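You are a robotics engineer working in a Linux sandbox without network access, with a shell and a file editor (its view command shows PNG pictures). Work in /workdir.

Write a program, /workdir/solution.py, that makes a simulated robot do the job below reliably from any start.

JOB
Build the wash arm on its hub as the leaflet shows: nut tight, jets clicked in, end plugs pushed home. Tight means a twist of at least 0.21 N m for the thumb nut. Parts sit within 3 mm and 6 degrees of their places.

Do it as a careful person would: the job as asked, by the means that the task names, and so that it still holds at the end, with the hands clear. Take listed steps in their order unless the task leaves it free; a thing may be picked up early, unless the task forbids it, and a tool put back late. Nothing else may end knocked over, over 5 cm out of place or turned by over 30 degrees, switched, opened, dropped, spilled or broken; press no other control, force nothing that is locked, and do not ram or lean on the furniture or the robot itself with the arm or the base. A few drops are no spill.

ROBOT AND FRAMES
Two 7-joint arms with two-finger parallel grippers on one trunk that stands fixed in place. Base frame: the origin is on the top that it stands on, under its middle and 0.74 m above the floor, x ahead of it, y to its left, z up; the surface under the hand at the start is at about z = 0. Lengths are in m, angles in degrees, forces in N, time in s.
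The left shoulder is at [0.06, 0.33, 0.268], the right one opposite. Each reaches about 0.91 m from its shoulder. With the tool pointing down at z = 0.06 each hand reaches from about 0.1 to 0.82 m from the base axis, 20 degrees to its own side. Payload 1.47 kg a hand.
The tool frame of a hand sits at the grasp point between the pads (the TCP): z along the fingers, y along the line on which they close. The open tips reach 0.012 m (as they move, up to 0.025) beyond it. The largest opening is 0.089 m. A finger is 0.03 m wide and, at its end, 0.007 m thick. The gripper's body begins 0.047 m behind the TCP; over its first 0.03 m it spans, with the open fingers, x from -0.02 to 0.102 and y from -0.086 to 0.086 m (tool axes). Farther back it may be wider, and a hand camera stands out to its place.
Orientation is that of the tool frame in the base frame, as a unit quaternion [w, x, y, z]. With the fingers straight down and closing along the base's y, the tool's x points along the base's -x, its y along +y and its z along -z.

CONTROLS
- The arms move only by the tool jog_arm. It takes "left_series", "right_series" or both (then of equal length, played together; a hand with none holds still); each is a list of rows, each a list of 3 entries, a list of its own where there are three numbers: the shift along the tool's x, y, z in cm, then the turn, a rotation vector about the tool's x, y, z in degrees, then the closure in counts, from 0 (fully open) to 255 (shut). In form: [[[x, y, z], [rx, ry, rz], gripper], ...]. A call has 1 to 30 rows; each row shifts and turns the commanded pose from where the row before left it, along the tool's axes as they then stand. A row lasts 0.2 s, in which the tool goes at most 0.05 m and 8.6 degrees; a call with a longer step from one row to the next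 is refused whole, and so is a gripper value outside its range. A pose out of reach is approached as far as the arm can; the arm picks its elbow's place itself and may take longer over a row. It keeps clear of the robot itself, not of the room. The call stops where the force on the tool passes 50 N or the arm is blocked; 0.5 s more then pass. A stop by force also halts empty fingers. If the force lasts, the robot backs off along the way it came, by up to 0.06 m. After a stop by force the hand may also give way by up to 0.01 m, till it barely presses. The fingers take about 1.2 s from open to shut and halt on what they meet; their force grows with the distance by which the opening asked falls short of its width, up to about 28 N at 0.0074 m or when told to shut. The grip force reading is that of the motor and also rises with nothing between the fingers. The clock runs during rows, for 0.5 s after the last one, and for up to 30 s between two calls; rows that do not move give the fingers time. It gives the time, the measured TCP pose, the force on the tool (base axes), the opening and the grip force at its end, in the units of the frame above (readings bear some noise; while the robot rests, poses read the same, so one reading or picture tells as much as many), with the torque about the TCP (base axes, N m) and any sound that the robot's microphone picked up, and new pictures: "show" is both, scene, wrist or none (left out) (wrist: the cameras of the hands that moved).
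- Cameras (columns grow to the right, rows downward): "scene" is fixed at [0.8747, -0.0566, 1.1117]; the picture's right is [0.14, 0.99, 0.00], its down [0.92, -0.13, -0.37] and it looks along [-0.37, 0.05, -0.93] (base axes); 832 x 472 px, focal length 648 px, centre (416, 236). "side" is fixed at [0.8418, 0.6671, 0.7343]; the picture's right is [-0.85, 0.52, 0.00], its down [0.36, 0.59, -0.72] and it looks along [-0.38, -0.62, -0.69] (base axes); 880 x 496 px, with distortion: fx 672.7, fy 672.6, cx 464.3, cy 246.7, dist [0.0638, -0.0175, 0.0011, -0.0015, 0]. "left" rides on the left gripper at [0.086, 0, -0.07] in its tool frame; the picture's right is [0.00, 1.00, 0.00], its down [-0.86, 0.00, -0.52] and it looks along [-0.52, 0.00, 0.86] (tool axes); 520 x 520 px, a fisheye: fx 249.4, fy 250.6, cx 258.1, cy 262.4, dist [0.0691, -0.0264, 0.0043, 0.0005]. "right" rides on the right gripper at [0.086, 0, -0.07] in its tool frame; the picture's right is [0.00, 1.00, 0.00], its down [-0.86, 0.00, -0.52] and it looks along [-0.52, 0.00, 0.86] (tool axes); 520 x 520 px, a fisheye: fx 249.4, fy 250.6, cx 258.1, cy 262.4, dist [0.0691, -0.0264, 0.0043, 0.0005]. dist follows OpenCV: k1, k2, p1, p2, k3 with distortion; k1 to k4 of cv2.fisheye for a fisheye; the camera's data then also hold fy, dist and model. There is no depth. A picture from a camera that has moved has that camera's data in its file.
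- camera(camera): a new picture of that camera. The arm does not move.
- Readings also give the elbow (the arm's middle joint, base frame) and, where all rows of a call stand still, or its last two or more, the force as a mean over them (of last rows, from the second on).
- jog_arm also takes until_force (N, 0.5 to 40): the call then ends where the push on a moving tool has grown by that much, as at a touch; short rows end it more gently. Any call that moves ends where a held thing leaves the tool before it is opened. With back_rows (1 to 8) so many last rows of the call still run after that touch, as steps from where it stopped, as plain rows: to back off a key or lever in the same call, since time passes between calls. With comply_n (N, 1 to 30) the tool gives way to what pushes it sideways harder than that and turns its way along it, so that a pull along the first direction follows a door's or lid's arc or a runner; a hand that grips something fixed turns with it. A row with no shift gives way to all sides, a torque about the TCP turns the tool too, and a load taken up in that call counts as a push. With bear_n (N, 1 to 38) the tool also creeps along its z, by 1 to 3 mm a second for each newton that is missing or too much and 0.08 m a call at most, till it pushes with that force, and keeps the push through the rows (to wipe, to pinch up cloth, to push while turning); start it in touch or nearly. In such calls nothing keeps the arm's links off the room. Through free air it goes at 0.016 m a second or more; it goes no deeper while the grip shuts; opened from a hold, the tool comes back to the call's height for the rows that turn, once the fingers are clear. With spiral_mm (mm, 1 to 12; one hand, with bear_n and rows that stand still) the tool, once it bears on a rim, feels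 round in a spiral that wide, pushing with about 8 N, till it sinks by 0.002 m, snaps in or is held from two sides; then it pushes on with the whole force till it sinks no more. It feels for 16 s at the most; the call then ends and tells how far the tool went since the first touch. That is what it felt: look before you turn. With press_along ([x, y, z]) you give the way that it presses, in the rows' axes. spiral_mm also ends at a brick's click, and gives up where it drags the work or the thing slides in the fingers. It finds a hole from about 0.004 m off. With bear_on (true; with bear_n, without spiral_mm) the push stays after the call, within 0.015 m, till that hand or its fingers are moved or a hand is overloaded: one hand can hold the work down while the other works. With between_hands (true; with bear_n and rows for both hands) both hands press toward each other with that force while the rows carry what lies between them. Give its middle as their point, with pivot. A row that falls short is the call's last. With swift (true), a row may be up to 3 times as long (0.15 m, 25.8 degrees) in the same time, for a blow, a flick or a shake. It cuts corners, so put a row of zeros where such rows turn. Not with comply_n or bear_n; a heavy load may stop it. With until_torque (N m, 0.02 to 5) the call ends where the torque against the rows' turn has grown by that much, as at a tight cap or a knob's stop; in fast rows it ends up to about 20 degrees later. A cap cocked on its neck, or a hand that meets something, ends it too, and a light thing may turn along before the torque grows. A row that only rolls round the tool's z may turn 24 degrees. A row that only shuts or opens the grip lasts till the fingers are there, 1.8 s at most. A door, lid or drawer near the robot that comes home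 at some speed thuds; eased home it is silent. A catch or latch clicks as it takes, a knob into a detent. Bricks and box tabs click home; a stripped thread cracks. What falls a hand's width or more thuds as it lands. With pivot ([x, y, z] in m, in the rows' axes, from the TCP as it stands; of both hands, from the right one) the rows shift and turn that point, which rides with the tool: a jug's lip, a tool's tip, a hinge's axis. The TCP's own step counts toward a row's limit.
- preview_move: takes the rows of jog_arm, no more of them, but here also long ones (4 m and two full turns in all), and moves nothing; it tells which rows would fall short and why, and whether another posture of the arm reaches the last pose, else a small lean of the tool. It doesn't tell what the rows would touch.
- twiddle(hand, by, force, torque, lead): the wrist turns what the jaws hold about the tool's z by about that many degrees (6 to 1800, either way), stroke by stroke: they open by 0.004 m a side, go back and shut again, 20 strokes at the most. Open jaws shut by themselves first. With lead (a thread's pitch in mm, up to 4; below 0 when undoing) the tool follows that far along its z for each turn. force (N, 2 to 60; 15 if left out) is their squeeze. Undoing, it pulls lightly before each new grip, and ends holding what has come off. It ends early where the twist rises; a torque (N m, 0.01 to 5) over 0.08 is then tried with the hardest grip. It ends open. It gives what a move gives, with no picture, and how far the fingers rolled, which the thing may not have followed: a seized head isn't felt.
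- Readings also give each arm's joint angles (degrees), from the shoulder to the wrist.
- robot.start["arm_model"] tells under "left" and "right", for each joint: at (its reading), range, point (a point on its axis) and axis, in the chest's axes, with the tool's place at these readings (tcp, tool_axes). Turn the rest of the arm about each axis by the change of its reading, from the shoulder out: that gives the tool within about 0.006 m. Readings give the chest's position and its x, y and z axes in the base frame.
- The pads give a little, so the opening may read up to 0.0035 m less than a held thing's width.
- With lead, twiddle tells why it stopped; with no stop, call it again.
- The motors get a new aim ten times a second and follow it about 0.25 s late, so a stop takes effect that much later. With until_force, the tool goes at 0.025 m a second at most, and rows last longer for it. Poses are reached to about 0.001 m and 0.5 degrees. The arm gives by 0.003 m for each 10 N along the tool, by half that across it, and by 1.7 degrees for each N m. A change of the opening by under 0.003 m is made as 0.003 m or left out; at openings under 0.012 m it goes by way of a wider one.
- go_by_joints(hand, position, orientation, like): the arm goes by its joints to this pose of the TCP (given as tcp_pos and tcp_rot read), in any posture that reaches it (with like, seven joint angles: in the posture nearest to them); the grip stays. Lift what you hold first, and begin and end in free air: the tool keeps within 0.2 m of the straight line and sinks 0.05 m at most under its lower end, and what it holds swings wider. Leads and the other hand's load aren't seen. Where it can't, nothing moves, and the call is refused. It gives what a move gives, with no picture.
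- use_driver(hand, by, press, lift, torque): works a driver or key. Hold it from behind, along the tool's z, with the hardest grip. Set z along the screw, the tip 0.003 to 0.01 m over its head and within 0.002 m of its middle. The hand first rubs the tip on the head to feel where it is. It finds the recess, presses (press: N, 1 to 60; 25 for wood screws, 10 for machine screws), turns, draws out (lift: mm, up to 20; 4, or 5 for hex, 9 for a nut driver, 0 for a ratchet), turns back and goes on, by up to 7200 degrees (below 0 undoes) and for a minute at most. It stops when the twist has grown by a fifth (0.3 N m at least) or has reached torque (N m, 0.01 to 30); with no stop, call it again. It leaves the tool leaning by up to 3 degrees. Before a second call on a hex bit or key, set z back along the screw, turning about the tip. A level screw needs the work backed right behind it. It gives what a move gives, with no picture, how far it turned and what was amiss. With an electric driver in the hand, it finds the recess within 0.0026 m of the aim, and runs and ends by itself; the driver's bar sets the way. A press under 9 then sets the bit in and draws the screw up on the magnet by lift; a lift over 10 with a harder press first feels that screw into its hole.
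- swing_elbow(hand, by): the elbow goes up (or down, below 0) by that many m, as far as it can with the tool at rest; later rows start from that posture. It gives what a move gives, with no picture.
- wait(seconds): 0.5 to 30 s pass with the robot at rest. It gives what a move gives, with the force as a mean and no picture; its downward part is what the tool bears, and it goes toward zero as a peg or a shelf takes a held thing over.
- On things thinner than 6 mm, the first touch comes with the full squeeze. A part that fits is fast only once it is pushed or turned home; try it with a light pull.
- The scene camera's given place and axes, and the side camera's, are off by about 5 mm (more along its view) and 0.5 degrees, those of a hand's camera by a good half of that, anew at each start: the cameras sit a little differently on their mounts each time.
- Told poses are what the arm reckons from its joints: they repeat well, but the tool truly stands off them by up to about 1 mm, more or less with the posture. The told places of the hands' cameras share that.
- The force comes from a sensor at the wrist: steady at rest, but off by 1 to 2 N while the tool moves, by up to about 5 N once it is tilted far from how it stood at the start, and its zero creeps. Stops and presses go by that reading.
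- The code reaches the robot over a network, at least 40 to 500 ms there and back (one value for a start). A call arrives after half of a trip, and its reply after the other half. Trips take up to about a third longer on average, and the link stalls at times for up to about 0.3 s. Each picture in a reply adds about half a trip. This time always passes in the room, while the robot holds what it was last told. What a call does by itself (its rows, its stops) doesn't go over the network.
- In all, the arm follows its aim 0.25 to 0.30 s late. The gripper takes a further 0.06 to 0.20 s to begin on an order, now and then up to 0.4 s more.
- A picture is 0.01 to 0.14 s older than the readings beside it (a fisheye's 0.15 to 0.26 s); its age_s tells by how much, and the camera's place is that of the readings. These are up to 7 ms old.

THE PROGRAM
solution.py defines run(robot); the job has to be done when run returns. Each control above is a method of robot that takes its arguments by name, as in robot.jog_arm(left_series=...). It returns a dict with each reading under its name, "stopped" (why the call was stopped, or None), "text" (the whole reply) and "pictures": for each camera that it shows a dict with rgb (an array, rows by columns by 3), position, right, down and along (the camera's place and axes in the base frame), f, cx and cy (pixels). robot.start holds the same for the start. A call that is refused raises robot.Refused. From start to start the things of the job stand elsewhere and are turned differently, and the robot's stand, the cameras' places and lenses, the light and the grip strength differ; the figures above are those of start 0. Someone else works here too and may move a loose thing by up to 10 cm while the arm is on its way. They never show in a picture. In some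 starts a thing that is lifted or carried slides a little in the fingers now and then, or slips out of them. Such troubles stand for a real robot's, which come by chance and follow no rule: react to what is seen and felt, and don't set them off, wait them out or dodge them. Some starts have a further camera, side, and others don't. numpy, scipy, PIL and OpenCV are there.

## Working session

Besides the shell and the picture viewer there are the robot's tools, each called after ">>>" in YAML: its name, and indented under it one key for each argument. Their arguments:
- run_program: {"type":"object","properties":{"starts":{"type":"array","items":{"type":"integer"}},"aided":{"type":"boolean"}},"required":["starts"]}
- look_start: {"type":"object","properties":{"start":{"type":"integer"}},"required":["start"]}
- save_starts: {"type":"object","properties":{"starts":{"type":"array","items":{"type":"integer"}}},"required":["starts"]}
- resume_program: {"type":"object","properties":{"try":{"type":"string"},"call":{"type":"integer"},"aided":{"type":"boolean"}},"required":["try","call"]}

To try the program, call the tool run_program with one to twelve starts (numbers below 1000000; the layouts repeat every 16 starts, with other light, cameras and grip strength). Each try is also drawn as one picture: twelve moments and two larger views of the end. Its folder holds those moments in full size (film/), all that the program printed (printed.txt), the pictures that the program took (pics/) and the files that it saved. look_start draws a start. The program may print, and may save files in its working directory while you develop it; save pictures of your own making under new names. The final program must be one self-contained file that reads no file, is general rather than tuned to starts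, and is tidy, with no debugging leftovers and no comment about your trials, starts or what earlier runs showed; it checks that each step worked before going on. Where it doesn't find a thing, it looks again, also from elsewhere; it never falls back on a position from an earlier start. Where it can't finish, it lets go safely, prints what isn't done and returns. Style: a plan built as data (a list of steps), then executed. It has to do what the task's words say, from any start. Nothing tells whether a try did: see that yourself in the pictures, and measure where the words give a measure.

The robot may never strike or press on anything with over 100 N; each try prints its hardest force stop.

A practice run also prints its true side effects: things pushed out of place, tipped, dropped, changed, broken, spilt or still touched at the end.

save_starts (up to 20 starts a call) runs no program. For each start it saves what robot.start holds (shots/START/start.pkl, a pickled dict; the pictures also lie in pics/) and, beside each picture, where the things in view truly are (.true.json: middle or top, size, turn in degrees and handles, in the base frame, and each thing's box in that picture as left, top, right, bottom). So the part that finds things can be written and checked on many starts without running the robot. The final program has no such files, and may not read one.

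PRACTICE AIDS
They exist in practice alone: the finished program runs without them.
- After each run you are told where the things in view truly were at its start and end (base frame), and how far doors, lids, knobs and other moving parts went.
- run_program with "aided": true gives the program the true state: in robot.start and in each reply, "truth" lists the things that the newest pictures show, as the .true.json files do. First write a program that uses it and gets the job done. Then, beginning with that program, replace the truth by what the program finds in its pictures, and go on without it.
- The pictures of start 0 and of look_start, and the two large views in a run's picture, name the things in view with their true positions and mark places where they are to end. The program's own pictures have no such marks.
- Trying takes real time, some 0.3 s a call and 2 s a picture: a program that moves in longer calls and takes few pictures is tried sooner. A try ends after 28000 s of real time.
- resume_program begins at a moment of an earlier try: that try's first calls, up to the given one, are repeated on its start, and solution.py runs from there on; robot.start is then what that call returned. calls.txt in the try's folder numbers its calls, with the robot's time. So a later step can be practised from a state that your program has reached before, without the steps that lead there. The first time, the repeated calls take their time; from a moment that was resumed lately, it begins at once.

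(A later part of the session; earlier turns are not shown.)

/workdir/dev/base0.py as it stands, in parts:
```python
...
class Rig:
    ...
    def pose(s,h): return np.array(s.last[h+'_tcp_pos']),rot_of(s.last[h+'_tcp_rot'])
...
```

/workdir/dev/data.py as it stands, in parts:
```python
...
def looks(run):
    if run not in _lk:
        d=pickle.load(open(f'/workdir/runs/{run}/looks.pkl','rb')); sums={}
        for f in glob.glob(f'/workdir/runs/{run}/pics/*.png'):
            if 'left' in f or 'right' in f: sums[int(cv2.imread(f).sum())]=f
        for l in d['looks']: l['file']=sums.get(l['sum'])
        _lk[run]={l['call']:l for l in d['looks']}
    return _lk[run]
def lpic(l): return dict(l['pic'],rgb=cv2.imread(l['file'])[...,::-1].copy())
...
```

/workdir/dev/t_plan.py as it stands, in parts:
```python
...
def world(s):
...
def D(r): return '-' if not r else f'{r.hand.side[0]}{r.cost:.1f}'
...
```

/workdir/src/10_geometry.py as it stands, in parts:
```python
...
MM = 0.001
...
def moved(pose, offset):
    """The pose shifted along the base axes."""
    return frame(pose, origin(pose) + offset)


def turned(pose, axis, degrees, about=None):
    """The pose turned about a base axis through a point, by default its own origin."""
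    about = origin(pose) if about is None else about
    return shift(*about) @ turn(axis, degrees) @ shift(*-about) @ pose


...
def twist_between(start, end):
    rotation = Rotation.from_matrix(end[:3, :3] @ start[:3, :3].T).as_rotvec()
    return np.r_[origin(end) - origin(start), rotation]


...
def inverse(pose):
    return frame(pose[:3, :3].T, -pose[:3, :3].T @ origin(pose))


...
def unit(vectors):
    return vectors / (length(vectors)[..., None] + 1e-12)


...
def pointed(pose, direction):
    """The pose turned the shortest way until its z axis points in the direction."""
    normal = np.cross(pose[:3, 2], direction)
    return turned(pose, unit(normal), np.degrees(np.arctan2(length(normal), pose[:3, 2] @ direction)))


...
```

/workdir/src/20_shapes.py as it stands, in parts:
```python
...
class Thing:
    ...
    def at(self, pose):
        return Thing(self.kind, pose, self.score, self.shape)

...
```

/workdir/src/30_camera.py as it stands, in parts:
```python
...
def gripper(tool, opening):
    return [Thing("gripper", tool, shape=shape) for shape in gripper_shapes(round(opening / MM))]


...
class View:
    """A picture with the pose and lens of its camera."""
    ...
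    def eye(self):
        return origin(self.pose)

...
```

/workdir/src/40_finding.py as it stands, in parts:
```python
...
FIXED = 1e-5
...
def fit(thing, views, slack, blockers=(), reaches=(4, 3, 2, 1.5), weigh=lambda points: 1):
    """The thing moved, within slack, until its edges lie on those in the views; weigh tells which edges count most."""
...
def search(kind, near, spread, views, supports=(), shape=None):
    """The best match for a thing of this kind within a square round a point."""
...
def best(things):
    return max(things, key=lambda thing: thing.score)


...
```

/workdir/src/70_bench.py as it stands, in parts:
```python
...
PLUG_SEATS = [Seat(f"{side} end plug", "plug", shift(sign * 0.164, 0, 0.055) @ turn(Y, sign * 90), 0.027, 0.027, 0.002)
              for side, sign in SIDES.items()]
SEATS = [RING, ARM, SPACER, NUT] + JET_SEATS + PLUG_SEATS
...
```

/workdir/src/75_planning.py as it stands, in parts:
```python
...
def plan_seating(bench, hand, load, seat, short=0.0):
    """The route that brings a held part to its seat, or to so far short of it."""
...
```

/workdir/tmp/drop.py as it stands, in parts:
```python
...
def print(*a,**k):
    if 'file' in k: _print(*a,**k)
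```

```bash
cd /workdir && grep -n -B12 "SETBACK no hand" runs/044_start3015/log.txt | grep -v "\* jog" | cut -c1-190; awk '/STEP push both/{p=1} p' runs/044_start3015/log.txt | grep -v "jet\|nut\| hub " | cut -c1-170 | head -70
```

```text
441-[561 1504s c343 r2125]    feel 4 short 7.6 F[-0.3  1.6  1.4]
442-[562 1505s c343 r2128]     push [360.6 155.1 102.4] F[-1.3  2.1  4.3]
443-[563 1506s c343 r2130]     push [361.  155.7 102.2] F[-2.   2.7  6.9]
444-[564 1507s c343 r2133]     push [361.4 156.2 101.9] F[-1.9  2.6  9.3]
446-[565 1508s c343 r2135]     push [361.3 156.6 100.8] F[-3.1  3.5 12. ]
447-[566 1509s c343 r2138]    pressed True
448-[567 1511s c343 r2141] STEP fit the first end plug
449-[567 1511s c350 r2148]   route right [401.8 273.   44.3] z[-0. -0. -1.] cam91 w29 o43 cost3.9 q[ 86  39 -34  82  23  65 -42]
450-[570 1526s c351 r2162]    part plug [399.4 295.7  28.5] t90 h-89.3 s0.80 ERR[ 1.4 -0.3  0.5] (t8 y-81.0)
451-[571 1528s c353 r2167]    part plug [398.  295.5  28.1] t82 h-80.9 s1.23 ERR[ 0.  -0.5  0.1] (t8 y-81.0)
452:[572 1537s c358 r2179] SETBACK no hand can get there < start_on < approach < take < fetch < fit_part < carry_out < attempt
[675 1854s c495 r2740] STEP push both end plugs home
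[675 1854s c496 r2740]   route right [632.7 -71.1  71.4] z[-0. -0. -1.] cam-40 w0 o0 cost1.8 q[ 54  29 -35  99  19  58  52]
[684 1874s c498 r2765]     * jog_arm stopped in row 9 (right hand): the force on the tool changed by as muc 
[684 1874s c498 r2765]    feel 2.5 short 8.9 F[-0.7  0.7  0.8]
[684 1874s c499 r2765]   route left [288.  212.6  71.4] z[-0. -0. -1.] cam-39 w0 o0 cost1.7 q[ 48 -68 -40 171 -38  75   3]
[692 1890s c500 r2819]     * jog_arm stopped in row 9 (left hand): the force on the tool changed by as much 
[692 1890s c500 r2819]    feel 2.5 short 4.2 F[-0.8  0.9 -0.9]
[693 1893s c500 r2826]     push [291.4 211.1  68.8] F[-7.1  7.4 -0.3] [635.5 -70.1  72.7] F[ 4.5 -2.   0.5]
[694 1895s c500 r2834]     push [291.8 209.9  67.4] F[-12.3  10.8  -3.4] [632.4 -68.3  69.7] F[ 7.6 -5.9  0.4]
[695 1897s c500 r2842]     push [294.5 209.4  67.6] F[-16.6  14.9  -4.8] [629.7 -67.6  70. ] F[12.7 -9.4  0.6]
[696 1899s c500 r2852]     push [300.5 205.   68.1] F[-18.   15.5  -6.1] [622.2 -59.4  69.4] F[ 13.4 -10.   -0.8]
[697 1901s c500 r2859]     push [300.8 203.7  66.8] F[-22.9  20.4  -6. ] [622.  -60.3  70.6] F[ 19.7 -15.3  -2.5]
[698 1903s c500 r2867]     push [301.3 203.3  66.2] F[-28.8  24.5  -3.8] [621.6 -60.2  71.4] F[ 25.5 -20.4  -2. ]
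[699 1905s c500 r2874]     push [300.9 202.1  66.6] F[-27.5  23.2  -5.9] [621.8 -59.8  71. ] F[ 29.6 -24.1  -1.3]
[700 1907s c500 r2881]     push [301.1 201.5  67. ] F[-26.7  21.9  -6.6] [622.2 -59.6  70.2] F[ 29.9 -25.1  -1. ]
[701 1910s c500 r2889]     * jog_arm stopped in row 6 (left hand): the arm was blocked; the commanded pose  
[701 1910s c500 r2889]     push [301.8 201.8  66.6] F[-0.9  2.3  0.2] [623.1 -59.7  70.2] F[1.  0.5 0.3]
[702 1912s c500 r2895]     push [302.7 202.3  68. ] F[-7.8  7.  -0.5] [621.5 -60.8  70.3] F[ 5.4 -4.3  0.5]
[703 1914s c500 r2901]     push [302.4 201.7  68.3] F[-13.5  12.7  -2. ] [621.8 -60.3  70.4] F[11.9 -8.4  0.4]
[704 1916s c500 r2908]     push [302.8 201.7  67.8] F[-20.6  17.3  -1.8] [621.9 -60.2  71.1] F[ 16.  -13.8  -0.4]
[705 1918s c500 r2915]     push [303.8 202.2  67.9] F[-24.5  21.1  -4.1] [621.3 -60.9  70.9] F[ 22.7 -18.6  -1.2]
[706 1920s c500 r2923]     push [303.  200.5  66.7] F[-27.6  24.   -1.6] [622.1 -59.5  73.1] F[ 27.5 -22.2   0. ]
[707 1922s c500 r2932]     push [304.8 202.   73.9] F[-18.7  14.3  -9.6] [623.5 -58.7  65.7] F[ 17.9 -16.2  -2.4]
[708 1924s c500 r2939]     push [304.4 201.3  72.9] F[-8.   5.5 -5.7] [624.9 -57.   70.2] F[ 9.  -9.2  0.2]
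[709 1925s c500 r2943]     push [304.3 201.3  73.3] F[-5.2  1.8 -1.5] [626.  -55.6  71.8] F[ 2.5 -5.1  0.6]
[710 1926s c500 r2946]     push [304.1 201.6  74.1] F[-1.7  2.4 -0.9] [626.6 -54.8  72.3] F[ 2.2 -1.3  0.6]
[711 1927s c500 r2950]     push [304.7 202.3  74.2] F[-1.2  0.5  0.1] [627.2 -54.2  72.5] F[-0.3 -0.5  0.5]
[711 1927s c500 r2950]    squeezed True
[713 1933s c500 r2963] STEP look the wash arm over
[713 1933s c501 r2963]   route right [500.7  16.2 150. ] z[ 0. -0. -1.] cam0 w75 o89 cost0.2 q[44 17  1 95  0 68 46]
[719 1946s c502 r2981]    sits first end plug True plug [596.5 -32.8  55. ] t90 h-38.1 s0.00 ERR[-0.5  1.2  0. ] (t0 y-38.0) 0.15 short 0.0
[719 1946s c502 r2982]   route right [367.5 123.5 150. ] z[ 0. -0. -1.] cam0 w75 o89 cost0.1 q[ 58   2  -1 115   0  64  57]
[722 1953s c503 r2993]    sits second end plug True plug [329.2 178.4  55. ] t90 h141.7 s0.00 ERR[ 0.2 -0.6 -1. ] (t3 y140.0) 0.48 short 12.8
[722 1953s c503 r2993] SETBACK an end plug still stands out < inspect < carry_out < attempt < run < run < <module> < _run_code < _run_module_as_main
[722 1953s c503 r2993]   > let_go
[722 1953s c503 r2993] STEP push both end plugs home
[722 1953s c504 r2994]   route right [625.9 -56.3  71.4] z[-0. -0. -1.] cam-38 w0 o0 cost1.8 q[ 55  29 -35  99  19  58  52]
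[729 1972s c507 r3024]     * jog_arm stopped in row 8 (right hand): the force on the tool changed by as muc 
[729 1972s c507 r3024]    feel 2.5 short 7.5 F[-0.4  0.5  0.3]
[729 1972s c507 r3025]   route left [298.8 201.2  71.4] z[-0. -0. -1.] cam-38 w0 o0 cost1.5 q[ 34 -55 -24 171 -22  63  -9]
[736 1987s c509 r3085]     * jog_arm stopped in row 9 (left hand): the force on the tool changed by as much 
[736 1987s c509 r3085]    feel 2.5 short 5.2 F[-0.2  0.6 -0.3]
[737 1990s c509 r3094]     push [302.  199.8  70.3] F[-7.2  5.6 -0.1] [626.  -56.8  72.4] F[ 4.4 -3.7  0.5]
[738 1992s c509 r3102]     push [301.1 197.6  68.3] F[-12.4  12.    1.9] [626.  -55.8  74.1] F[10.2 -6.5  1.6]
[739 1994s c509 r3110]     push [306.9 195.5  70.4] F[-12.9  11.5   0.4] [624.2 -56.8  72.7] F[ 15.4 -11.9   1. ]
[740 1996s c509 r3118]     push [310.2 191.7  69.7] F[-18.1  16.8   1. ] [624.6 -56.1  73.4] F[ 22.2 -16.    0.8]
[741 1998s c509 r3126]     push [310.5 191.2  69.3] F[-27.2  22.3   2.7] [624.9 -56.   74. ] F[ 25.9 -19.9   2.4]
[742 2000s c509 r3134]     push [310.3 190.9  70.3] F[-29.1  23.8   2.5] [625.3 -55.9  73.1] F[ 28.6 -21.9   2.5]
[743 2002s c509 r3142]     push [310.  191.   70.9] F[-29.2  22.7   1.8] [625.4 -54.7  72.9] F[ 28.7 -23.3   2. ]
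[744 2004s c509 r3149]     push [310.7 191.5  76.2] F[-18.   12.5  -3.1] [626.  -55.1  67.2] F[ 19.2 -17.4  -0.3]
[745 2006s c509 r3156]     push [309.8 191.2  74.4] F[-11.4   3.2  -1.8] [626.8 -54.2  68.4] F[  7.3 -12.1   0.7]
[746 2007s c509 r3160]     push [308.9 190.9  76.1] F[-3.2  1.7 -2. ] [627.6 -53.8  67.4] F[ 4.6 -4.7  0.1]
[747 2008s c509 r3163]     push [308.9 190.7  77.1] F[-2.5  1.  -1.7] [628.1 -53.4  67.3] F[ 1.8 -2.4  0.4]
[748 2009s c509 r3166]     push [308.1 190.1  76.8] F[-0.6  1.  -1.1] [628.8 -52.5  67.6] F[ 1.3 -0.5  0.2]
[748 2009s c509 r3166]    squeezed True
[750 2014s c509 r3175] STEP look the wash arm over
[750 2014s c510 r3176]   route right [507.8  13.6 150. ] z[ 0. -0. -1.] cam0 w75 o89 cost0.1 q[43 17  1 95  0 68 45]
[756 2027s c511 r3191]    sits first end plug True plug [598.2 -29.5  55. ] t90 h-36.9 s0.00 ERR[-0.8  0.5  0. ] (t0 y-37.0) 0.15 short 0.0
[756 2027s c511 r3192]   route right [365.8 122.4 150. ] z[ 0. -0. -1.] cam0 w75 o89 cost0.1 q[ 58   1   0 115   0  64  58]
[759 2034s c512 r3200]    sits second end plug True plug [336.4 168.   55. ] t90 h143.0 s0.00 ERR[ 1.4 -0.   0. ] (t1 y143.0) 0.26 short 0.0
[759 2034s c512 r3200] STEP draw the hands clear
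[762 2043s c513 r3208] END rss 216
```

```bash
cd /workdir && cat > tmp/p1.py <<'E'
src=open('/workdir/dev/t_plan.py').read().split("def travel")[0]; exec(src)
def case(run,call,seat,layout):
    D_=pickle.load(open(f'/workdir/runs/{run}/looks.pkl','rb'))
    lk=[l for l in D_['looks'] if l['call']<=call][-1]; st=lk['state']
    b=world(layout); b.hub=Thing(*st['hub']); b.things=[Thing(*t) for t in st['things']]; b.short={s:st['short'][s.name] for s in SEATS if s.name in st['short']}
    h=b.hands[lk['side']=='right']; return b,h,Thing(*lk['load'])
b,h,load=case('044_start3023',579,PLUG_SEATS[1],15)
for lean in (0,2,4,6,8,10,-4,-8,-12):
    l=load.at(pointed(load.pose,unit(np.array((-np.cos(np.radians(lean)),0,np.sin(np.radians(lean)))))))
    print(lean,[D(plan_seating(b,h,l,PLUG_SEATS[1],s*MM)) for s in (2,5,8,12)])
E
export OMP_NUM_THREADS=1 OPENBLAS_NUM_THREADS=1; python3 tmp/p1.py
```

```text
0 ['l0.9', 'l0.8', 'l0.8', 'l0.7']
2 ['l1.1', 'l1.0', 'l0.9', 'l0.9']
4 ['-', 'l1.4', 'l1.3', 'l1.1']
6 ['-', '-', '-', '-']
8 ['-', '-', '-', '-']
10 ['-', '-', '-', '-']
-4 ['l0.6', 'l0.6', 'l0.6', 'l0.6']
-8 ['l0.5', 'l0.5', 'l0.5', 'l0.5']
-12 ['l0.5', 'l0.5', 'l0.5', 'l0.5']
```

```bash
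cd /workdir && python3 - <<'E'
import re,glob,numpy as np
V=lambda s:np.array(s.split(),float)
print('--- squeeze shortfall')
for f in sorted(glob.glob('runs/0[234]*/log.txt')):
    if not re.search('runs/0(2[89]|3[47]|44)',f): continue
    L=open(f).read().split('\n')
    for i,l in enumerate(L):
        if 'squeezed' not in l: continue
        R={}
        for x in L[i::-1]:
            if 'STEP' in x: break
            m=re.search(r'route (\w+) \[([^\]]*)\] z\[([^\]]*)\].* w0 ',x)
            if m and m[1] not in R: R[m[1]]=(V(m[2]),V(m[3]))
        S={}
        for x in L[i::-1]:
            m=re.search(r'sits (\w+) end plug.*short (\S+)',x)
            if m and m[1] not in S: S[m[1]]=float(m[2])
        P=next(x for x in L[i::-1] if '  push ' in x); p=re.findall(r'(?<!F)\[([^\]]*)\]',P)[1:]
        if len(R)<2 or len(p)<2 or len(S)<2: continue
        d=np.linalg.norm((V(p[0])-V(p[1]))[:2])-np.linalg.norm((R['left'][0]-R['right'][0])[:2])+sum(S.values())+4
        after=[re.search(r'short (\S+)',x)[1] for x in L[i:] if 'end plug True' in x][:2]
        print(f[5:-8],l.split()[-1],f'{d:.1f}','zz',R['left'][1][2],R['right'][1][2],'seen',after)
print('--- plug in-hand lean estimate')
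for f in sorted(glob.glob('runs/0[234]*/log.txt')):
    if not re.search('runs/0(2[89]|37|44)',f): continue
    out=[]
    for l in open(f):
        m=re.search(r'  load \[([^\]]*)\] ax\[([^\]]*)\] plug .* t(\d+) h.*\(t(\d+) ',l)
        if m: out.append(f'{int(m[3])-90}/{m[4]}')
        elif 'STEP fit' in l and 'plug' in l: out.append('|')
    print(f[5:-8],*out)
E
```

```text
--- squeeze shortfall
028_start80 True 5.1 zz -1.0 -1.0 seen ['0.0', '0.0']
028_start81 True 2.6 zz -1.0 -1.0 seen ['0.0', '0.0']
028_start83 True 4.9 zz -0.9 -1.0 seen ['0.0', '0.0']
028_start84 True 3.9 zz -1.0 -1.0 seen ['0.0', '0.0']
028_start87 True 2.5 zz -1.0 -1.0 seen ['0.0', '0.0']
028_start89 True 4.2 zz -0.9 -1.0 seen ['0.0', '0.0']
028_start92 True 7.3 zz -1.0 -1.0 seen ['0.0', '0.0']
028_start93 True 5.2 zz -0.9 -1.0 seen ['0.0', '0.0']
029_start82 True 1.6 zz -1.0 -1.0 seen ['0.0', '0.0']
029_start85 True 3.1 zz -1.0 -1.0 seen ['0.0', '0.0']
029_start86 True 3.1 zz -1.0 -1.0 seen ['0.0', '0.0']
029_start88 True -0.8 zz -1.0 -1.0 seen ['0.0', '0.0']
029_start91 True 6.5 zz -0.9 -1.0 seen ['0.0', '0.0']
029_start94 True 4.6 zz -1.0 -1.0 seen ['0.0', '0.0']
029_start95 True 6.0 zz -1.0 -1.0 seen ['0.0', '0.0']
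034_start111 True 3.6 zz -0.9 -1.0 seen ['0.0', '0.0']
037_start1201 True 3.6 zz -1.0 -1.0 seen ['0.0', '0.0']
037_start1204 False 3.0 zz -1.0 -1.0 seen ['2.0', '2.0']
037_start1204 True 4.0 zz -1.0 -1.0 seen ['0.0', '0.0']
037_start1205 True 1.0 zz -1.0 -1.0 seen ['0.0', '0.0']
037_start1206 True 4.0 zz -1.0 -1.0 seen ['0.0', '0.0']
037_start1209 True 3.0 zz -0.9 -1.0 seen ['0.0', '0.0']
037_start1210 True 3.1 zz -0.9 -1.0 seen ['0.0', '0.0']
037_start1215 True 2.9 zz -0.9 -1.0 seen ['0.0', '0.0']
044_start3008 True 3.4 zz -1.0 -1.0 seen ['0.0', '0.0']
044_start3014 True 1.4 zz -1.0 -1.0 seen ['0.0', '0.0']
044_start3015 True 12.6 zz -1.0 -1.0 seen ['0.0', '12.8']
044_start3015 True 2.6 zz -1.0 -1.0 seen ['0.0', '0.0']
044_start3019 True 4.5 zz -0.9 -1.0 seen ['0.0', '0.0']
044_start3021 True 5.2 zz -0.9 -1.0 seen ['0.0', '0.0']
044_start3023 True 5.0 zz -1.0 -1.0 seen ['0.0', '0.0']
--- plug in-hand lean estimate
028_start80 | 6/0 -1/6 | 2/0 1/2
028_start81 | 0/4 1/1 | 1/0 1/1
028_start83 | 1/0 2/1 | 1/0 1/0
028_start84 | 1/0 2/1 | -1/0 0/0
028_start87 | -1/8 0/7 | 0/0 0/0
028_start89 | 1/4 0/5 | 0/1 0/1
028_start92 | -1/0 0/0 | 2/0 1/2
028_start93 | -1/0 0/1 | 0/0 0/0
029_start82 | 0/0 0/0 | 0/0 0/0
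029_start85 | 0/0 0/0 | 1/2 0/1
029_start86 | 1/5 0/6 | 0/0 0/0
029_start88 | 1/0 1/1 | 1/0 0/1
029_start90
029_start91 | 0/0 0/1 | -1/10 0/9 0/9 0/9 0/9 0/9 | 0/0 0/0
029_start94 | 3/0 2/4 | 0/0 0/0
029_start95 | 0/0 -1/0 | 0/0 8/0 | 0/0 0/0
037_start1201 | 0/0 0/0 | 0/0 0/0
037_start1204 | 1/0 2/1 | 1/0 1/2
037_start1205 | 0/0 0/0 | -1/1 -1/0
037_start1206 | 6/0 -1/6 | 0/0 0/0
037_start1209 | 2/0 1/1 | | | -1/2 0/3
037_start1210 | 0/0 0/0 | 1/1 0/1
037_start1211
037_start1215 | 0/0 1/0 | 1/0 0/0
044_start3008 | 0/0 0/0 | 1/0 2/1
044_start3014 | 7/0 -1/7 | 0/0 0/0
044_start3015 | | 6/0 -1/7 | 2/1 1/1
044_start3019 | 3/0 1/3 | 0/0 1/0
044_start3021 | 2/0 1/2 | 6/0 -1/6
044_start3023 | 0/0 0/0 | 3/0 3/2 | 2/0 3/2 | 7/0 | 0/0 0/0
```

```bash
cd /workdir && ls dev; grep -n "def " dev/data.py dev/armdata.py; sed -n 1,30p dev/armdata.py | cut -c1-240; grep -n "def fit" -A42 src/40_finding.py | head -70
```

```text
armdata.py
base0.py
build.sh
cam0.py
chk.py
data.py
e1.py
e2.py
e3.py
e4.py
e5.py
e6.py
e7.py
ed.py
lg.sh
log.py
mont.py
pics.py
plan16.sh
resume.py
t_arm.py
t_att.py
t_big.py
t_carry.py
t_dims.py
t_dims2.py
t_drop.py
t_fetch.py
t_finger.py
t_finger2.py
t_hub.py
t_jet.py
t_leaf.py
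t_leaf2.py
t_log.py
t_moved.py
t_nut.py
t_plan.py
t_reach.py
t_search.py
t_survey.py
t_tour.py
unpk.py
x1.py
x2.py
x3.py
x4.py
x5.py
xlib.py
dev/data.py:4:def rundir(s): return glob.glob(f'/workdir/runs/00[89]_start{s}')[0]
dev/data.py:5:def raw(s,n): return pickle.load(open(f'{rundir(s)}/shot_{n}.pkl','rb'))
dev/data.py:6:def names(s,pre): return sorted(f.split('shot_')[1][:-4] for f in glob.glob(f'{rundir(s)}/shot_{pre}*.pkl'))
dev/data.py:7:def start(s): return pickle.load(open(f'/workdir/shots/{s}/start.pkl','rb'))
dev/data.py:8:def toolpose(d):
dev/data.py:12:def mount(s,h):
dev/data.py:15:def view(s,n):
dev/data.py:22:def crop(v,things,size=240,pad=1.5,centre=None,label=''):
dev/data.py:31:def sheet(ims,cols,f='/workdir/tmp/a.png'):
dev/data.py:35:def truths(v,kinds=None):
dev/data.py:44:def alltruth(s):
dev/data.py:56:def looks(run):
dev/data.py:64:def lpic(l): return dict(l['pic'],rgb=cv2.imread(l['file'])[...,::-1].copy())
dev/data.py:65:def lview(run,call,mask=True):
dev/data.py:70:def lbench(run,call):
dev/data.py:75:def bare(t):
dev/data.py:77:def whole(v,things=(),label=''):
dev/armdata.py:3:def build():
dev/armdata.py:21:def cases():
dev/armdata.py:23:def cviews(c):
dev/armdata.py:28:def cbench(c):
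exec(open('/workdir/dev/data.py').read())
import re
def build():
    """pairs of consecutive empty-handed views after the ring is on, with the arm's truth -> tmp/armsets/*.pkl (jpeg-free)"""
    os.makedirs('/workdir/tmp/armsets',exist_ok=True)
    for d in sorted(glob.glob('/workdir/runs/039_*')):
        run=d.split('/')[-1]; L=looks(run); ks=sorted(L); out=[]; seen=set()
        log=open(d+'/log.txt').read().split('\n')
        first=min(int(l[1:].split()[0]) for l in log if 'STEP fit the wash arm' in l)
        sighted={int(l[1:].split()[0]) for l in log if 'part arm' in l}
        for a,b in zip(ks,ks[1:]):
            A,B=L[a],L[b]
            if a>first and b-a<=2 and not A['load'] and not B['load'] and A['side']==B['side'] and A['file'] and B['file'] and 'wash arm' not in B['state']['short']:
                t=[t for t in B['truth']+A['truth'] if t['name']=='wash arm']; t=t and t[0]
                key=(tuple(np.round(B['tool'][:3,3]/.02)),t and tuple(np.round(np.array(t['centre'])/.01)))
                if key in seen: continue
                seen.add(key)
                out.append(dict(run=run,calls=(a,b),truth=t,sighted=b in sighted,looks=[dict(l,pic=lpic(l),truth=None) for l in (A,B)]))
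        for i in range(0,len(out),15): pickle.dump(out[i:i+15],open(f'/workdir/tmp/armsets/{run}_{i:03d}.pkl','wb'))
        print(run,len(out))
def cases():
    for f in sorted(glob.glob('/workdir/tmp/armsets/*.pkl')): yield from pickle.load(open(f,'rb'))
def cviews(c):
    V=[]
    for l in c['looks']:
        v=View(l['pic'],l['pose']); v.mask(gripper(l['tool'],l['opening'])[0].hulls()); V.append(v)
    return V
def cbench(c):
    r=R(); r.start=start(0); b=Bench(r); st=c['looks'][0]['state']; b.hub=Thing(*st['hub']); b.things=[Thing(*t) for t in st['things']]; b.short[RING]=0; return b
if __name__=='__main__': build()
92:def fit(thing, views, slack, blockers=(), reaches=(4, 3, 2, 1.5), weigh=lambda points: 1):
93-    """The thing moved, within slack, until its edges lie on those in the views; weigh tells which edges count most."""
94-    start, images = thing.pose, [view.tones(thing.kind) for view in views]
95-    for reach in reaches:
96-        slopes, offsets, weights, shares = [], [], [], []
97-        for view, image in zip(views, images):
98-            points, tangents = thing.edges(view.eye)
99-            shown = view.sees(points)
100-            for blocker in blockers:
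101-                shown &= ~blocker.hides(points + 2 * MM * unit(view.eye - points), view.eye)
102-            if shown.sum() < 5:
103-                continue
104-            points, tangents = points[shown], tangents[shown]
105-            pixels, normals, share = view.normals(points, tangents)
106-            share = share * weigh(points)
107-            offset, clearness = seek_edges(image, pixels, normals, reach)
108-            pull = np.stack([((view.project(points + 1e-5 * axis) - pixels) * normals).sum(-1) / 1e-5 for axis in (X, Y, Z)], -1)
109-            slopes.append(np.c_[pull, np.cross(points - thing.place, pull)])
110-            offsets.append(offset)
111-            weights.append(clearness * share)
112-            shares.append(share)
113-        if not slopes:
114-            return Thing(thing.kind, start, 0.0, thing.shape)
115-        slopes, offsets, weights, shares = map(np.concatenate, (slopes, offsets, weights, shares))
116-        twist = solve_twist(slopes, offsets, weights, twist_between(start, thing.pose), slack, reach / 1.5)
117-        thing = thing.at(nudged(thing.pose, twist))
118-    thing.score = weights @ np.exp(-(offsets - slopes @ twist) ** 2) / shares.sum()
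119-    return thing
120-
121-
122-def attitudes(kind):
123-    """The ways in which a thing of this kind may be turned where it lies."""
124-    def round_about(first, step, period=360):
125-        return [turn(Z, yaw) @ first for yaw in np.arange(0, period, step)]
126-
127-    if kind == "plug":
128-        return ([pose for angle in (60, 90, 120) for pose in round_about(turn(Y, angle), 15)]
129-                + round_about(turn(X, 90), 15) + round_about(turn(Y, 180), 15, 180))
130-    if kind in SMALL_PARTS:
131-        tilts = {"ring": (15, 35, 60, 85), "spacer": (15, 35, 60, 85), "nut": (18, 42, 65, 90, 120, 150)}.get(kind, (65, 90))
132-        upright = [np.eye(4)] if kind in ("ring", "spacer") else [np.eye(4), turn(Y, 180)]
133-        return upright + [pose for angle in tilts for pose in round_about(turn(Y, angle), 20 if 40 < angle < 140 else 36)]
134-    if kind == "leaflet":
--
262:def fit_arm(guess, views):
263-    """The wash arm fitted to the views by its outline, and turned over if the jet holes say so.
264-
265-    A lone straight edge must not pass for it, so the fainter of its two long sides counts most.
266-    """
267-    found = fit(Thing("bare arm", guess.pose), views, [5 * MM] * 3 + [0.05] * 3, reaches=WIDE_REACHES[1:])
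268-    across = np.cross(Z, found.pose[:3, 0])
269-    fainter = min(fit(found.at(found.pose), views, [FIXED] * 6, reaches=WIDE_REACHES[-1:],
270-                      weigh=lambda points: 2 + np.sign(side * (points - found.place) @ across) * 1.5).score for side in (1, -1))
271-    upper, lower = (sign_of_holes(found.pose @ turn(X, roll), views) for roll in (0, 180))
272-    return Thing("arm", found.pose @ turn(X, 180 * (lower > upper + 0.05)), fainter + 0.2 * max(upper, lower, 0))
273-
274-
275-LEAST_SCORE = {"ring": 1.1, "spacer": 1.25, "nut": 0.85, "plug": 0.8, "red jet": 1.35, "blue jet": 1.35,
276-               "hub": 0.6, "rotor": 0.6, "arm": 0.8, "board": 1.3, "rest": 1.3, "tray": 1.0, "leaflet": 0.55}
277-
278-
279-def is_sure(thing, margin=0.0):
280-    return thing.score > LEAST_SCORE[thing.kind] + margin
281-
282-
```

```bash
cd /workdir && sed -n 56,76p dev/data.py | cut -c1-260; cat > tmp/p2.py <<'E'
exec(open('/workdir/dev/data.py').read())
class H: pass
for d in sorted(glob.glob('/workdir/runs/044_*')):
    run=d.split('/')[-1]; L=looks(run); prev=None
    for c in sorted(L):
        l=L[c]
        if not l['load'] or l['load'][0]!='plug' or not l['file']: prev=None; continue
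        first=prev is None; prev=prev or l
        load=Thing(*prev['load']); mount=inverse(l['tool'])@l['pose']
        view=View(lpic(l),mount); fingers=gripper(np.eye(4),l['opening'])[:1]
        way=Z if abs(load.pose[0,2])>.7 else X
        row=[]
        for lean in (-20,-10,0,10,20):
            fs=[fit(load.at(turned(moved(load.pose,dist*MM*way),Y,lean)),[view],[*(2*MM*way+.1*MM*Y+FIXED),FIXED,.02,FIXED],fingers) for dist in (0,-3,3)]
            f=best(fs); row.append(f'{np.degrees(twist_between(load.pose,f.pose)[4]):+5.1f}:{f.score:.2f}')
        print(run[-4:],c,load.place/MM,(load.pose[:3,2]*10).round(),*row)
E
export OMP_NUM_THREADS=1 OPENBLAS_NUM_THREADS=1; python3 tmp/p2.py
```

```text
def looks(run):
    if run not in _lk:
        d=pickle.load(open(f'/workdir/runs/{run}/looks.pkl','rb')); sums={}
        for f in glob.glob(f'/workdir/runs/{run}/pics/*.png'):
            if 'left' in f or 'right' in f: sums[int(cv2.imread(f).sum())]=f
        for l in d['looks']: l['file']=sums.get(l['sum'])
        _lk[run]={l['call']:l for l in d['looks']}
    return _lk[run]
def lpic(l): return dict(l['pic'],rgb=cv2.imread(l['file'])[...,::-1].copy())
def lview(run,call,mask=True):
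    l=looks(run)[call]; v=View(lpic(l),l['pose']); v.truth=l['truth']; v.l=l; v.load=l['load'] and Thing(*l['load'])
    if mask: v.mask(h for t in gripper(l['tool'],l['opening'])[:1]+carried(l['tool'],v.load) for h in t.hulls())
    return v
class R: pass
def lbench(run,call):
    r=R(); r.start=start(int(run.split('start')[1])%16); b=Bench(r); s=looks(run)[call]['state']
    b.hub=s['hub'] and Thing(*s['hub']); b.things=[Thing(*t) for t in s['things']]; b.short={x:s['short'][x.name] for x in SEATS if x.name in s['short']}
    for h,m in zip(b.hands,s['mounts']): h.mount=m
    return b
def bare(t):
    s=copy(t.shape); s.edges=lambda e:(np.zeros((0,3)),0); return Thing(t.kind,t.pose,shape=s)
3008 463 [23.  0. 16.] [-10.   0.  -0.] -21.0:0.35 -10.0:0.40  +0.2:0.47  +6.8:0.44 +17.8:0.35
3008 464 [23.  0. 16.] [-10.   0.  -0.] -21.4:0.35 -10.1:0.36  -0.1:0.46 +11.5:0.40 +17.8:0.32
3008 511 [23.2  0.  16.1] [-10.   0.  -0.] -19.9:0.35  -9.8:0.34  +1.0:0.49 +10.4:0.45 +19.0:0.37
3008 512 [23.2  0.  16.1] [-10.   0.  -0.] -19.8:0.33  -9.4:0.30  +2.0:0.49  +7.3:0.48 +18.5:0.36
3014 409 [22.8  0.  15.4] [-10.  -0.   0.] -21.2:0.32 -10.3:0.28  +3.6:0.42  +6.5:0.46 +19.6:0.28
3014 410 [22.8  0.  15.4] [-10.  -0.   0.] -20.5:0.31 -10.5:0.28  +1.4:0.37  +5.8:0.45 +18.5:0.29
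3014 458 [23.3  0.  16. ] [-10.  -0.   0.] -21.3:0.44  -7.5:0.36  -0.2:0.47  +7.4:0.49 +18.2:0.37
3014 459 [23.3  0.  16. ] [-10.  -0.   0.] -21.2:0.42  -8.9:0.35  -0.3:0.53  +5.7:0.45 +18.1:0.34
3015 612 [23.   0.  15.8] [-10.   0.  -0.] -21.6:0.39  -9.9:0.33  +2.4:0.43  +6.4:0.46 +19.9:0.41
3015 613 [23.   0.  15.8] [-10.   0.  -0.] -21.2:0.36 -10.4:0.39  +3.6:0.46  +6.2:0.50 +20.0:0.36
3015 664 [23.2  0.  15.7] [-10.  -0.   0.] -20.0:0.36  -9.2:0.32  +1.7:0.49  +7.1:0.47 +19.6:0.39
3015 665 [23.2  0.  15.7] [-10.  -0.   0.] -20.2:0.35  -9.2:0.32  +1.5:0.47 +10.8:0.41 +19.4:0.35
3019 469 [22.6  0.  15.1] [-10.  -0.  -0.] -20.5:0.40  -9.7:0.34  +0.2:0.46  +6.9:0.50 +19.8:0.40
3019 470 [22.6  0.  15.1] [-10.  -0.  -0.] -19.7:0.37 -10.1:0.37  -0.1:0.43  +9.1:0.49 +19.3:0.36
3019 695 [22.6  0.  15.7] [-10.   0.  -0.] -19.7:0.38 -10.2:0.43  +0.3:0.52  +6.7:0.53 +19.6:0.42
3019 696 [22.6  0.  15.7] [-10.   0.  -0.] -19.9:0.32  -9.4:0.36  +1.4:0.49  +8.1:0.49 +18.8:0.35
3021 467 [23.   0.  15.6] [-10.   0.   0.] -19.7:0.37  -7.6:0.35  +2.0:0.53  +6.6:0.48 +19.2:0.39
3021 468 [23.   0.  15.6] [-10.   0.   0.] -19.6:0.40  -7.6:0.35  +2.0:0.54  +7.2:0.49 +19.8:0.40
3021 521 [22.7  0.  15.4] [-10.   0.  -0.] -21.5:0.32  -9.8:0.36  +2.8:0.48  +6.4:0.52 +19.9:0.42
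3021 522 [22.7  0.  15.4] [-10.   0.  -0.] -20.4:0.41 -11.0:0.41  +2.0:0.48  +6.7:0.48 +19.9:0.40
3023 521 [23.   0.  16.5] [-10.   0.  -0.] -21.5:0.38 -10.1:0.33  -0.2:0.53 +10.3:0.47 +19.5:0.33
3023 522 [23.   0.  16.5] [-10.   0.  -0.] -21.5:0.35  -8.4:0.34  -0.4:0.54 +10.2:0.44 +19.8:0.42
3023 577 [23.  0. 16.] [-10.  -0.  -0.] -19.7:0.37  -9.8:0.38  +2.4:0.53  +6.2:0.56 +19.5:0.43
3023 578 [23.  0. 16.] [-10.  -0.  -0.] -19.1:0.42  -9.6:0.40  -1.0:0.41  +7.8:0.53 +19.1:0.41
3023 605 [23.8  0.  16.1] [-10.  -0.   0.] -20.0:0.43  -9.8:0.44  +1.8:0.51  +6.4:0.51 +18.8:0.45
3023 606 [23.8  0.  16.1] [-10.  -0.   0.] -19.4:0.39  -9.3:0.42  -0.8:0.43  +7.7:0.53 +19.1:0.42
3023 633 [23.6  0.  16. ] [-10.   0.  -0.] -20.1:0.37  -9.9:0.34  +0.5:0.46  +6.8:0.51 +19.7:0.38
3023 683 [23.1  0.  15.9] [-10.  -0.  -0.] -21.4:0.37  -9.8:0.34  -0.2:0.43 +11.4:0.45 +19.5:0.40
3023 684 [23.1  0.  15.9] [-10.  -0.  -0.] -20.1:0.37 -10.3:0.36  -0.3:0.43  +7.5:0.45 +19.8:0.42
```

```bash
cd /workdir; ls; ls snap | tail; wc -l src/*; grep -n "def sight_load" -A75 src/80_looking.py
```

```text
dev
pics
runs
shots
snap
solution.py
src
start0
tmp
027
028
030
036
037
038
040
solution_028_plain.py
solution_036_plain.py
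solution_041_plain.py
   124 src/10_geometry.py
   182 src/20_shapes.py
   187 src/30_camera.py
   282 src/40_finding.py
    87 src/50_kinematics.py
   217 src/60_hand.py
   105 src/70_bench.py
   449 src/75_planning.py
   375 src/80_looking.py
   334 src/85_skills.py
    65 src/90_plan.py
  2407 total
328:def sight_load(hand, felt=False):
329-    """Updates how the held part sits in the fingers.
330-
331-    One camera cannot tell the distance of a small part, so that is taken to have moved either
332-    across its axis or, unless its end has just been felt, along it.
333-    """
334-    view, load = View(hand.picture, hand.mount), hand.load
335-    fingers = gripper(np.eye(4), hand.opening)[:1]
336-    if load.kind == "arm":
337-        guesses = [load.at(turned(turned(load.pose, Y, lean), Z, yaw)) for lean, yaw in product((0, -6, 6), (0, -4, 4))]
338-        hand.load = best(fit(guess, [view], [3 * MM, 0.3 * MM, 3 * MM, FIXED, 0.1, 0.1], fingers, WIDE_REACHES) for guess in guesses)
339-        return
340-    along = X if abs(load.pose[0, 2]) > 0.7 else Z
341-    fits = []
342-    for way, distances, doubt in ((X + Z - along, (0, -3, 3), 0.0), (along, () if felt else (-6, -3, 3, 6), 0.04)):
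343-        for distance, lean in product(distances, (0, -10, 10)):
344-            guess = load.at(turned(moved(load.pose, distance * MM * way), Y, lean))
345-            fits.append(fit(guess, [view], [*(2 * MM * way + 0.1 * MM * Y + FIXED), FIXED, 0.02, FIXED], fingers))
346-            step = hand.pose[:3, :3] @ (fits[-1].place - load.place)
347-            fits[-1].score -= doubt + 30 * length(step) + 25 * min(step[2], 0) + 0.006 * apart(fits[-1].pose, load.pose)[1]
348-    hand.load = best(fits)
349-
350-
351-def sits_in(bench, seat, views):
352-    """Whether the views show a part in its seat; of a plug they also tell how far it stands out."""
353-    part, home = bench.seated(seat), bench.hub.pose @ seat.pose
354-    guesses = [part.at(home @ shift(z=short)) for short in np.arange(0, seat.mouth, 3 * MM)] if seat in PLUG_SEATS else [part]
355-    fits = []
356-    for chart, guess in product(charts_of(part, 5 * MM + seat.mouth * (seat in PLUG_SEATS), views), guesses):
357-        found = rated(guess, [chart], [MM, MM, 0.3 * MM] + [0.01] * 3, bench.assembly(seat))
358-        fits += [found] * int(found.score > 0.7 * LEAST_SCORE[part.kind] and apart(found.pose, guess.pose)[0] < 3.5 * MM)
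359-    if fits and seat in PLUG_SEATS:
360-        short = apply(inverse(home), best(fits).place)[2]
361-        bench.short[seat] = short if short > seat.loose else min(bench.short[seat], seat.loose)
362-    return bool(fits)
363-
364-
365-def confirm(bench, seat, views):
366-    """Makes sure that a part sits in its seat, with a second look if the first leaves a doubt."""
367-    if not sits_in(bench, seat, views):
368-        views = views_of(bench, bench.seated(seat).place, 0.13)
369-        sight_hub(bench, views)
370-        if not sits_in(bench, seat, views):
371-            bench.last_seen[seat.kind] = bench.seated(seat).place
372-            del bench.short[seat]
373-            raise Setback(f"the {seat.name} does not sit in its place")
374-
375-
```

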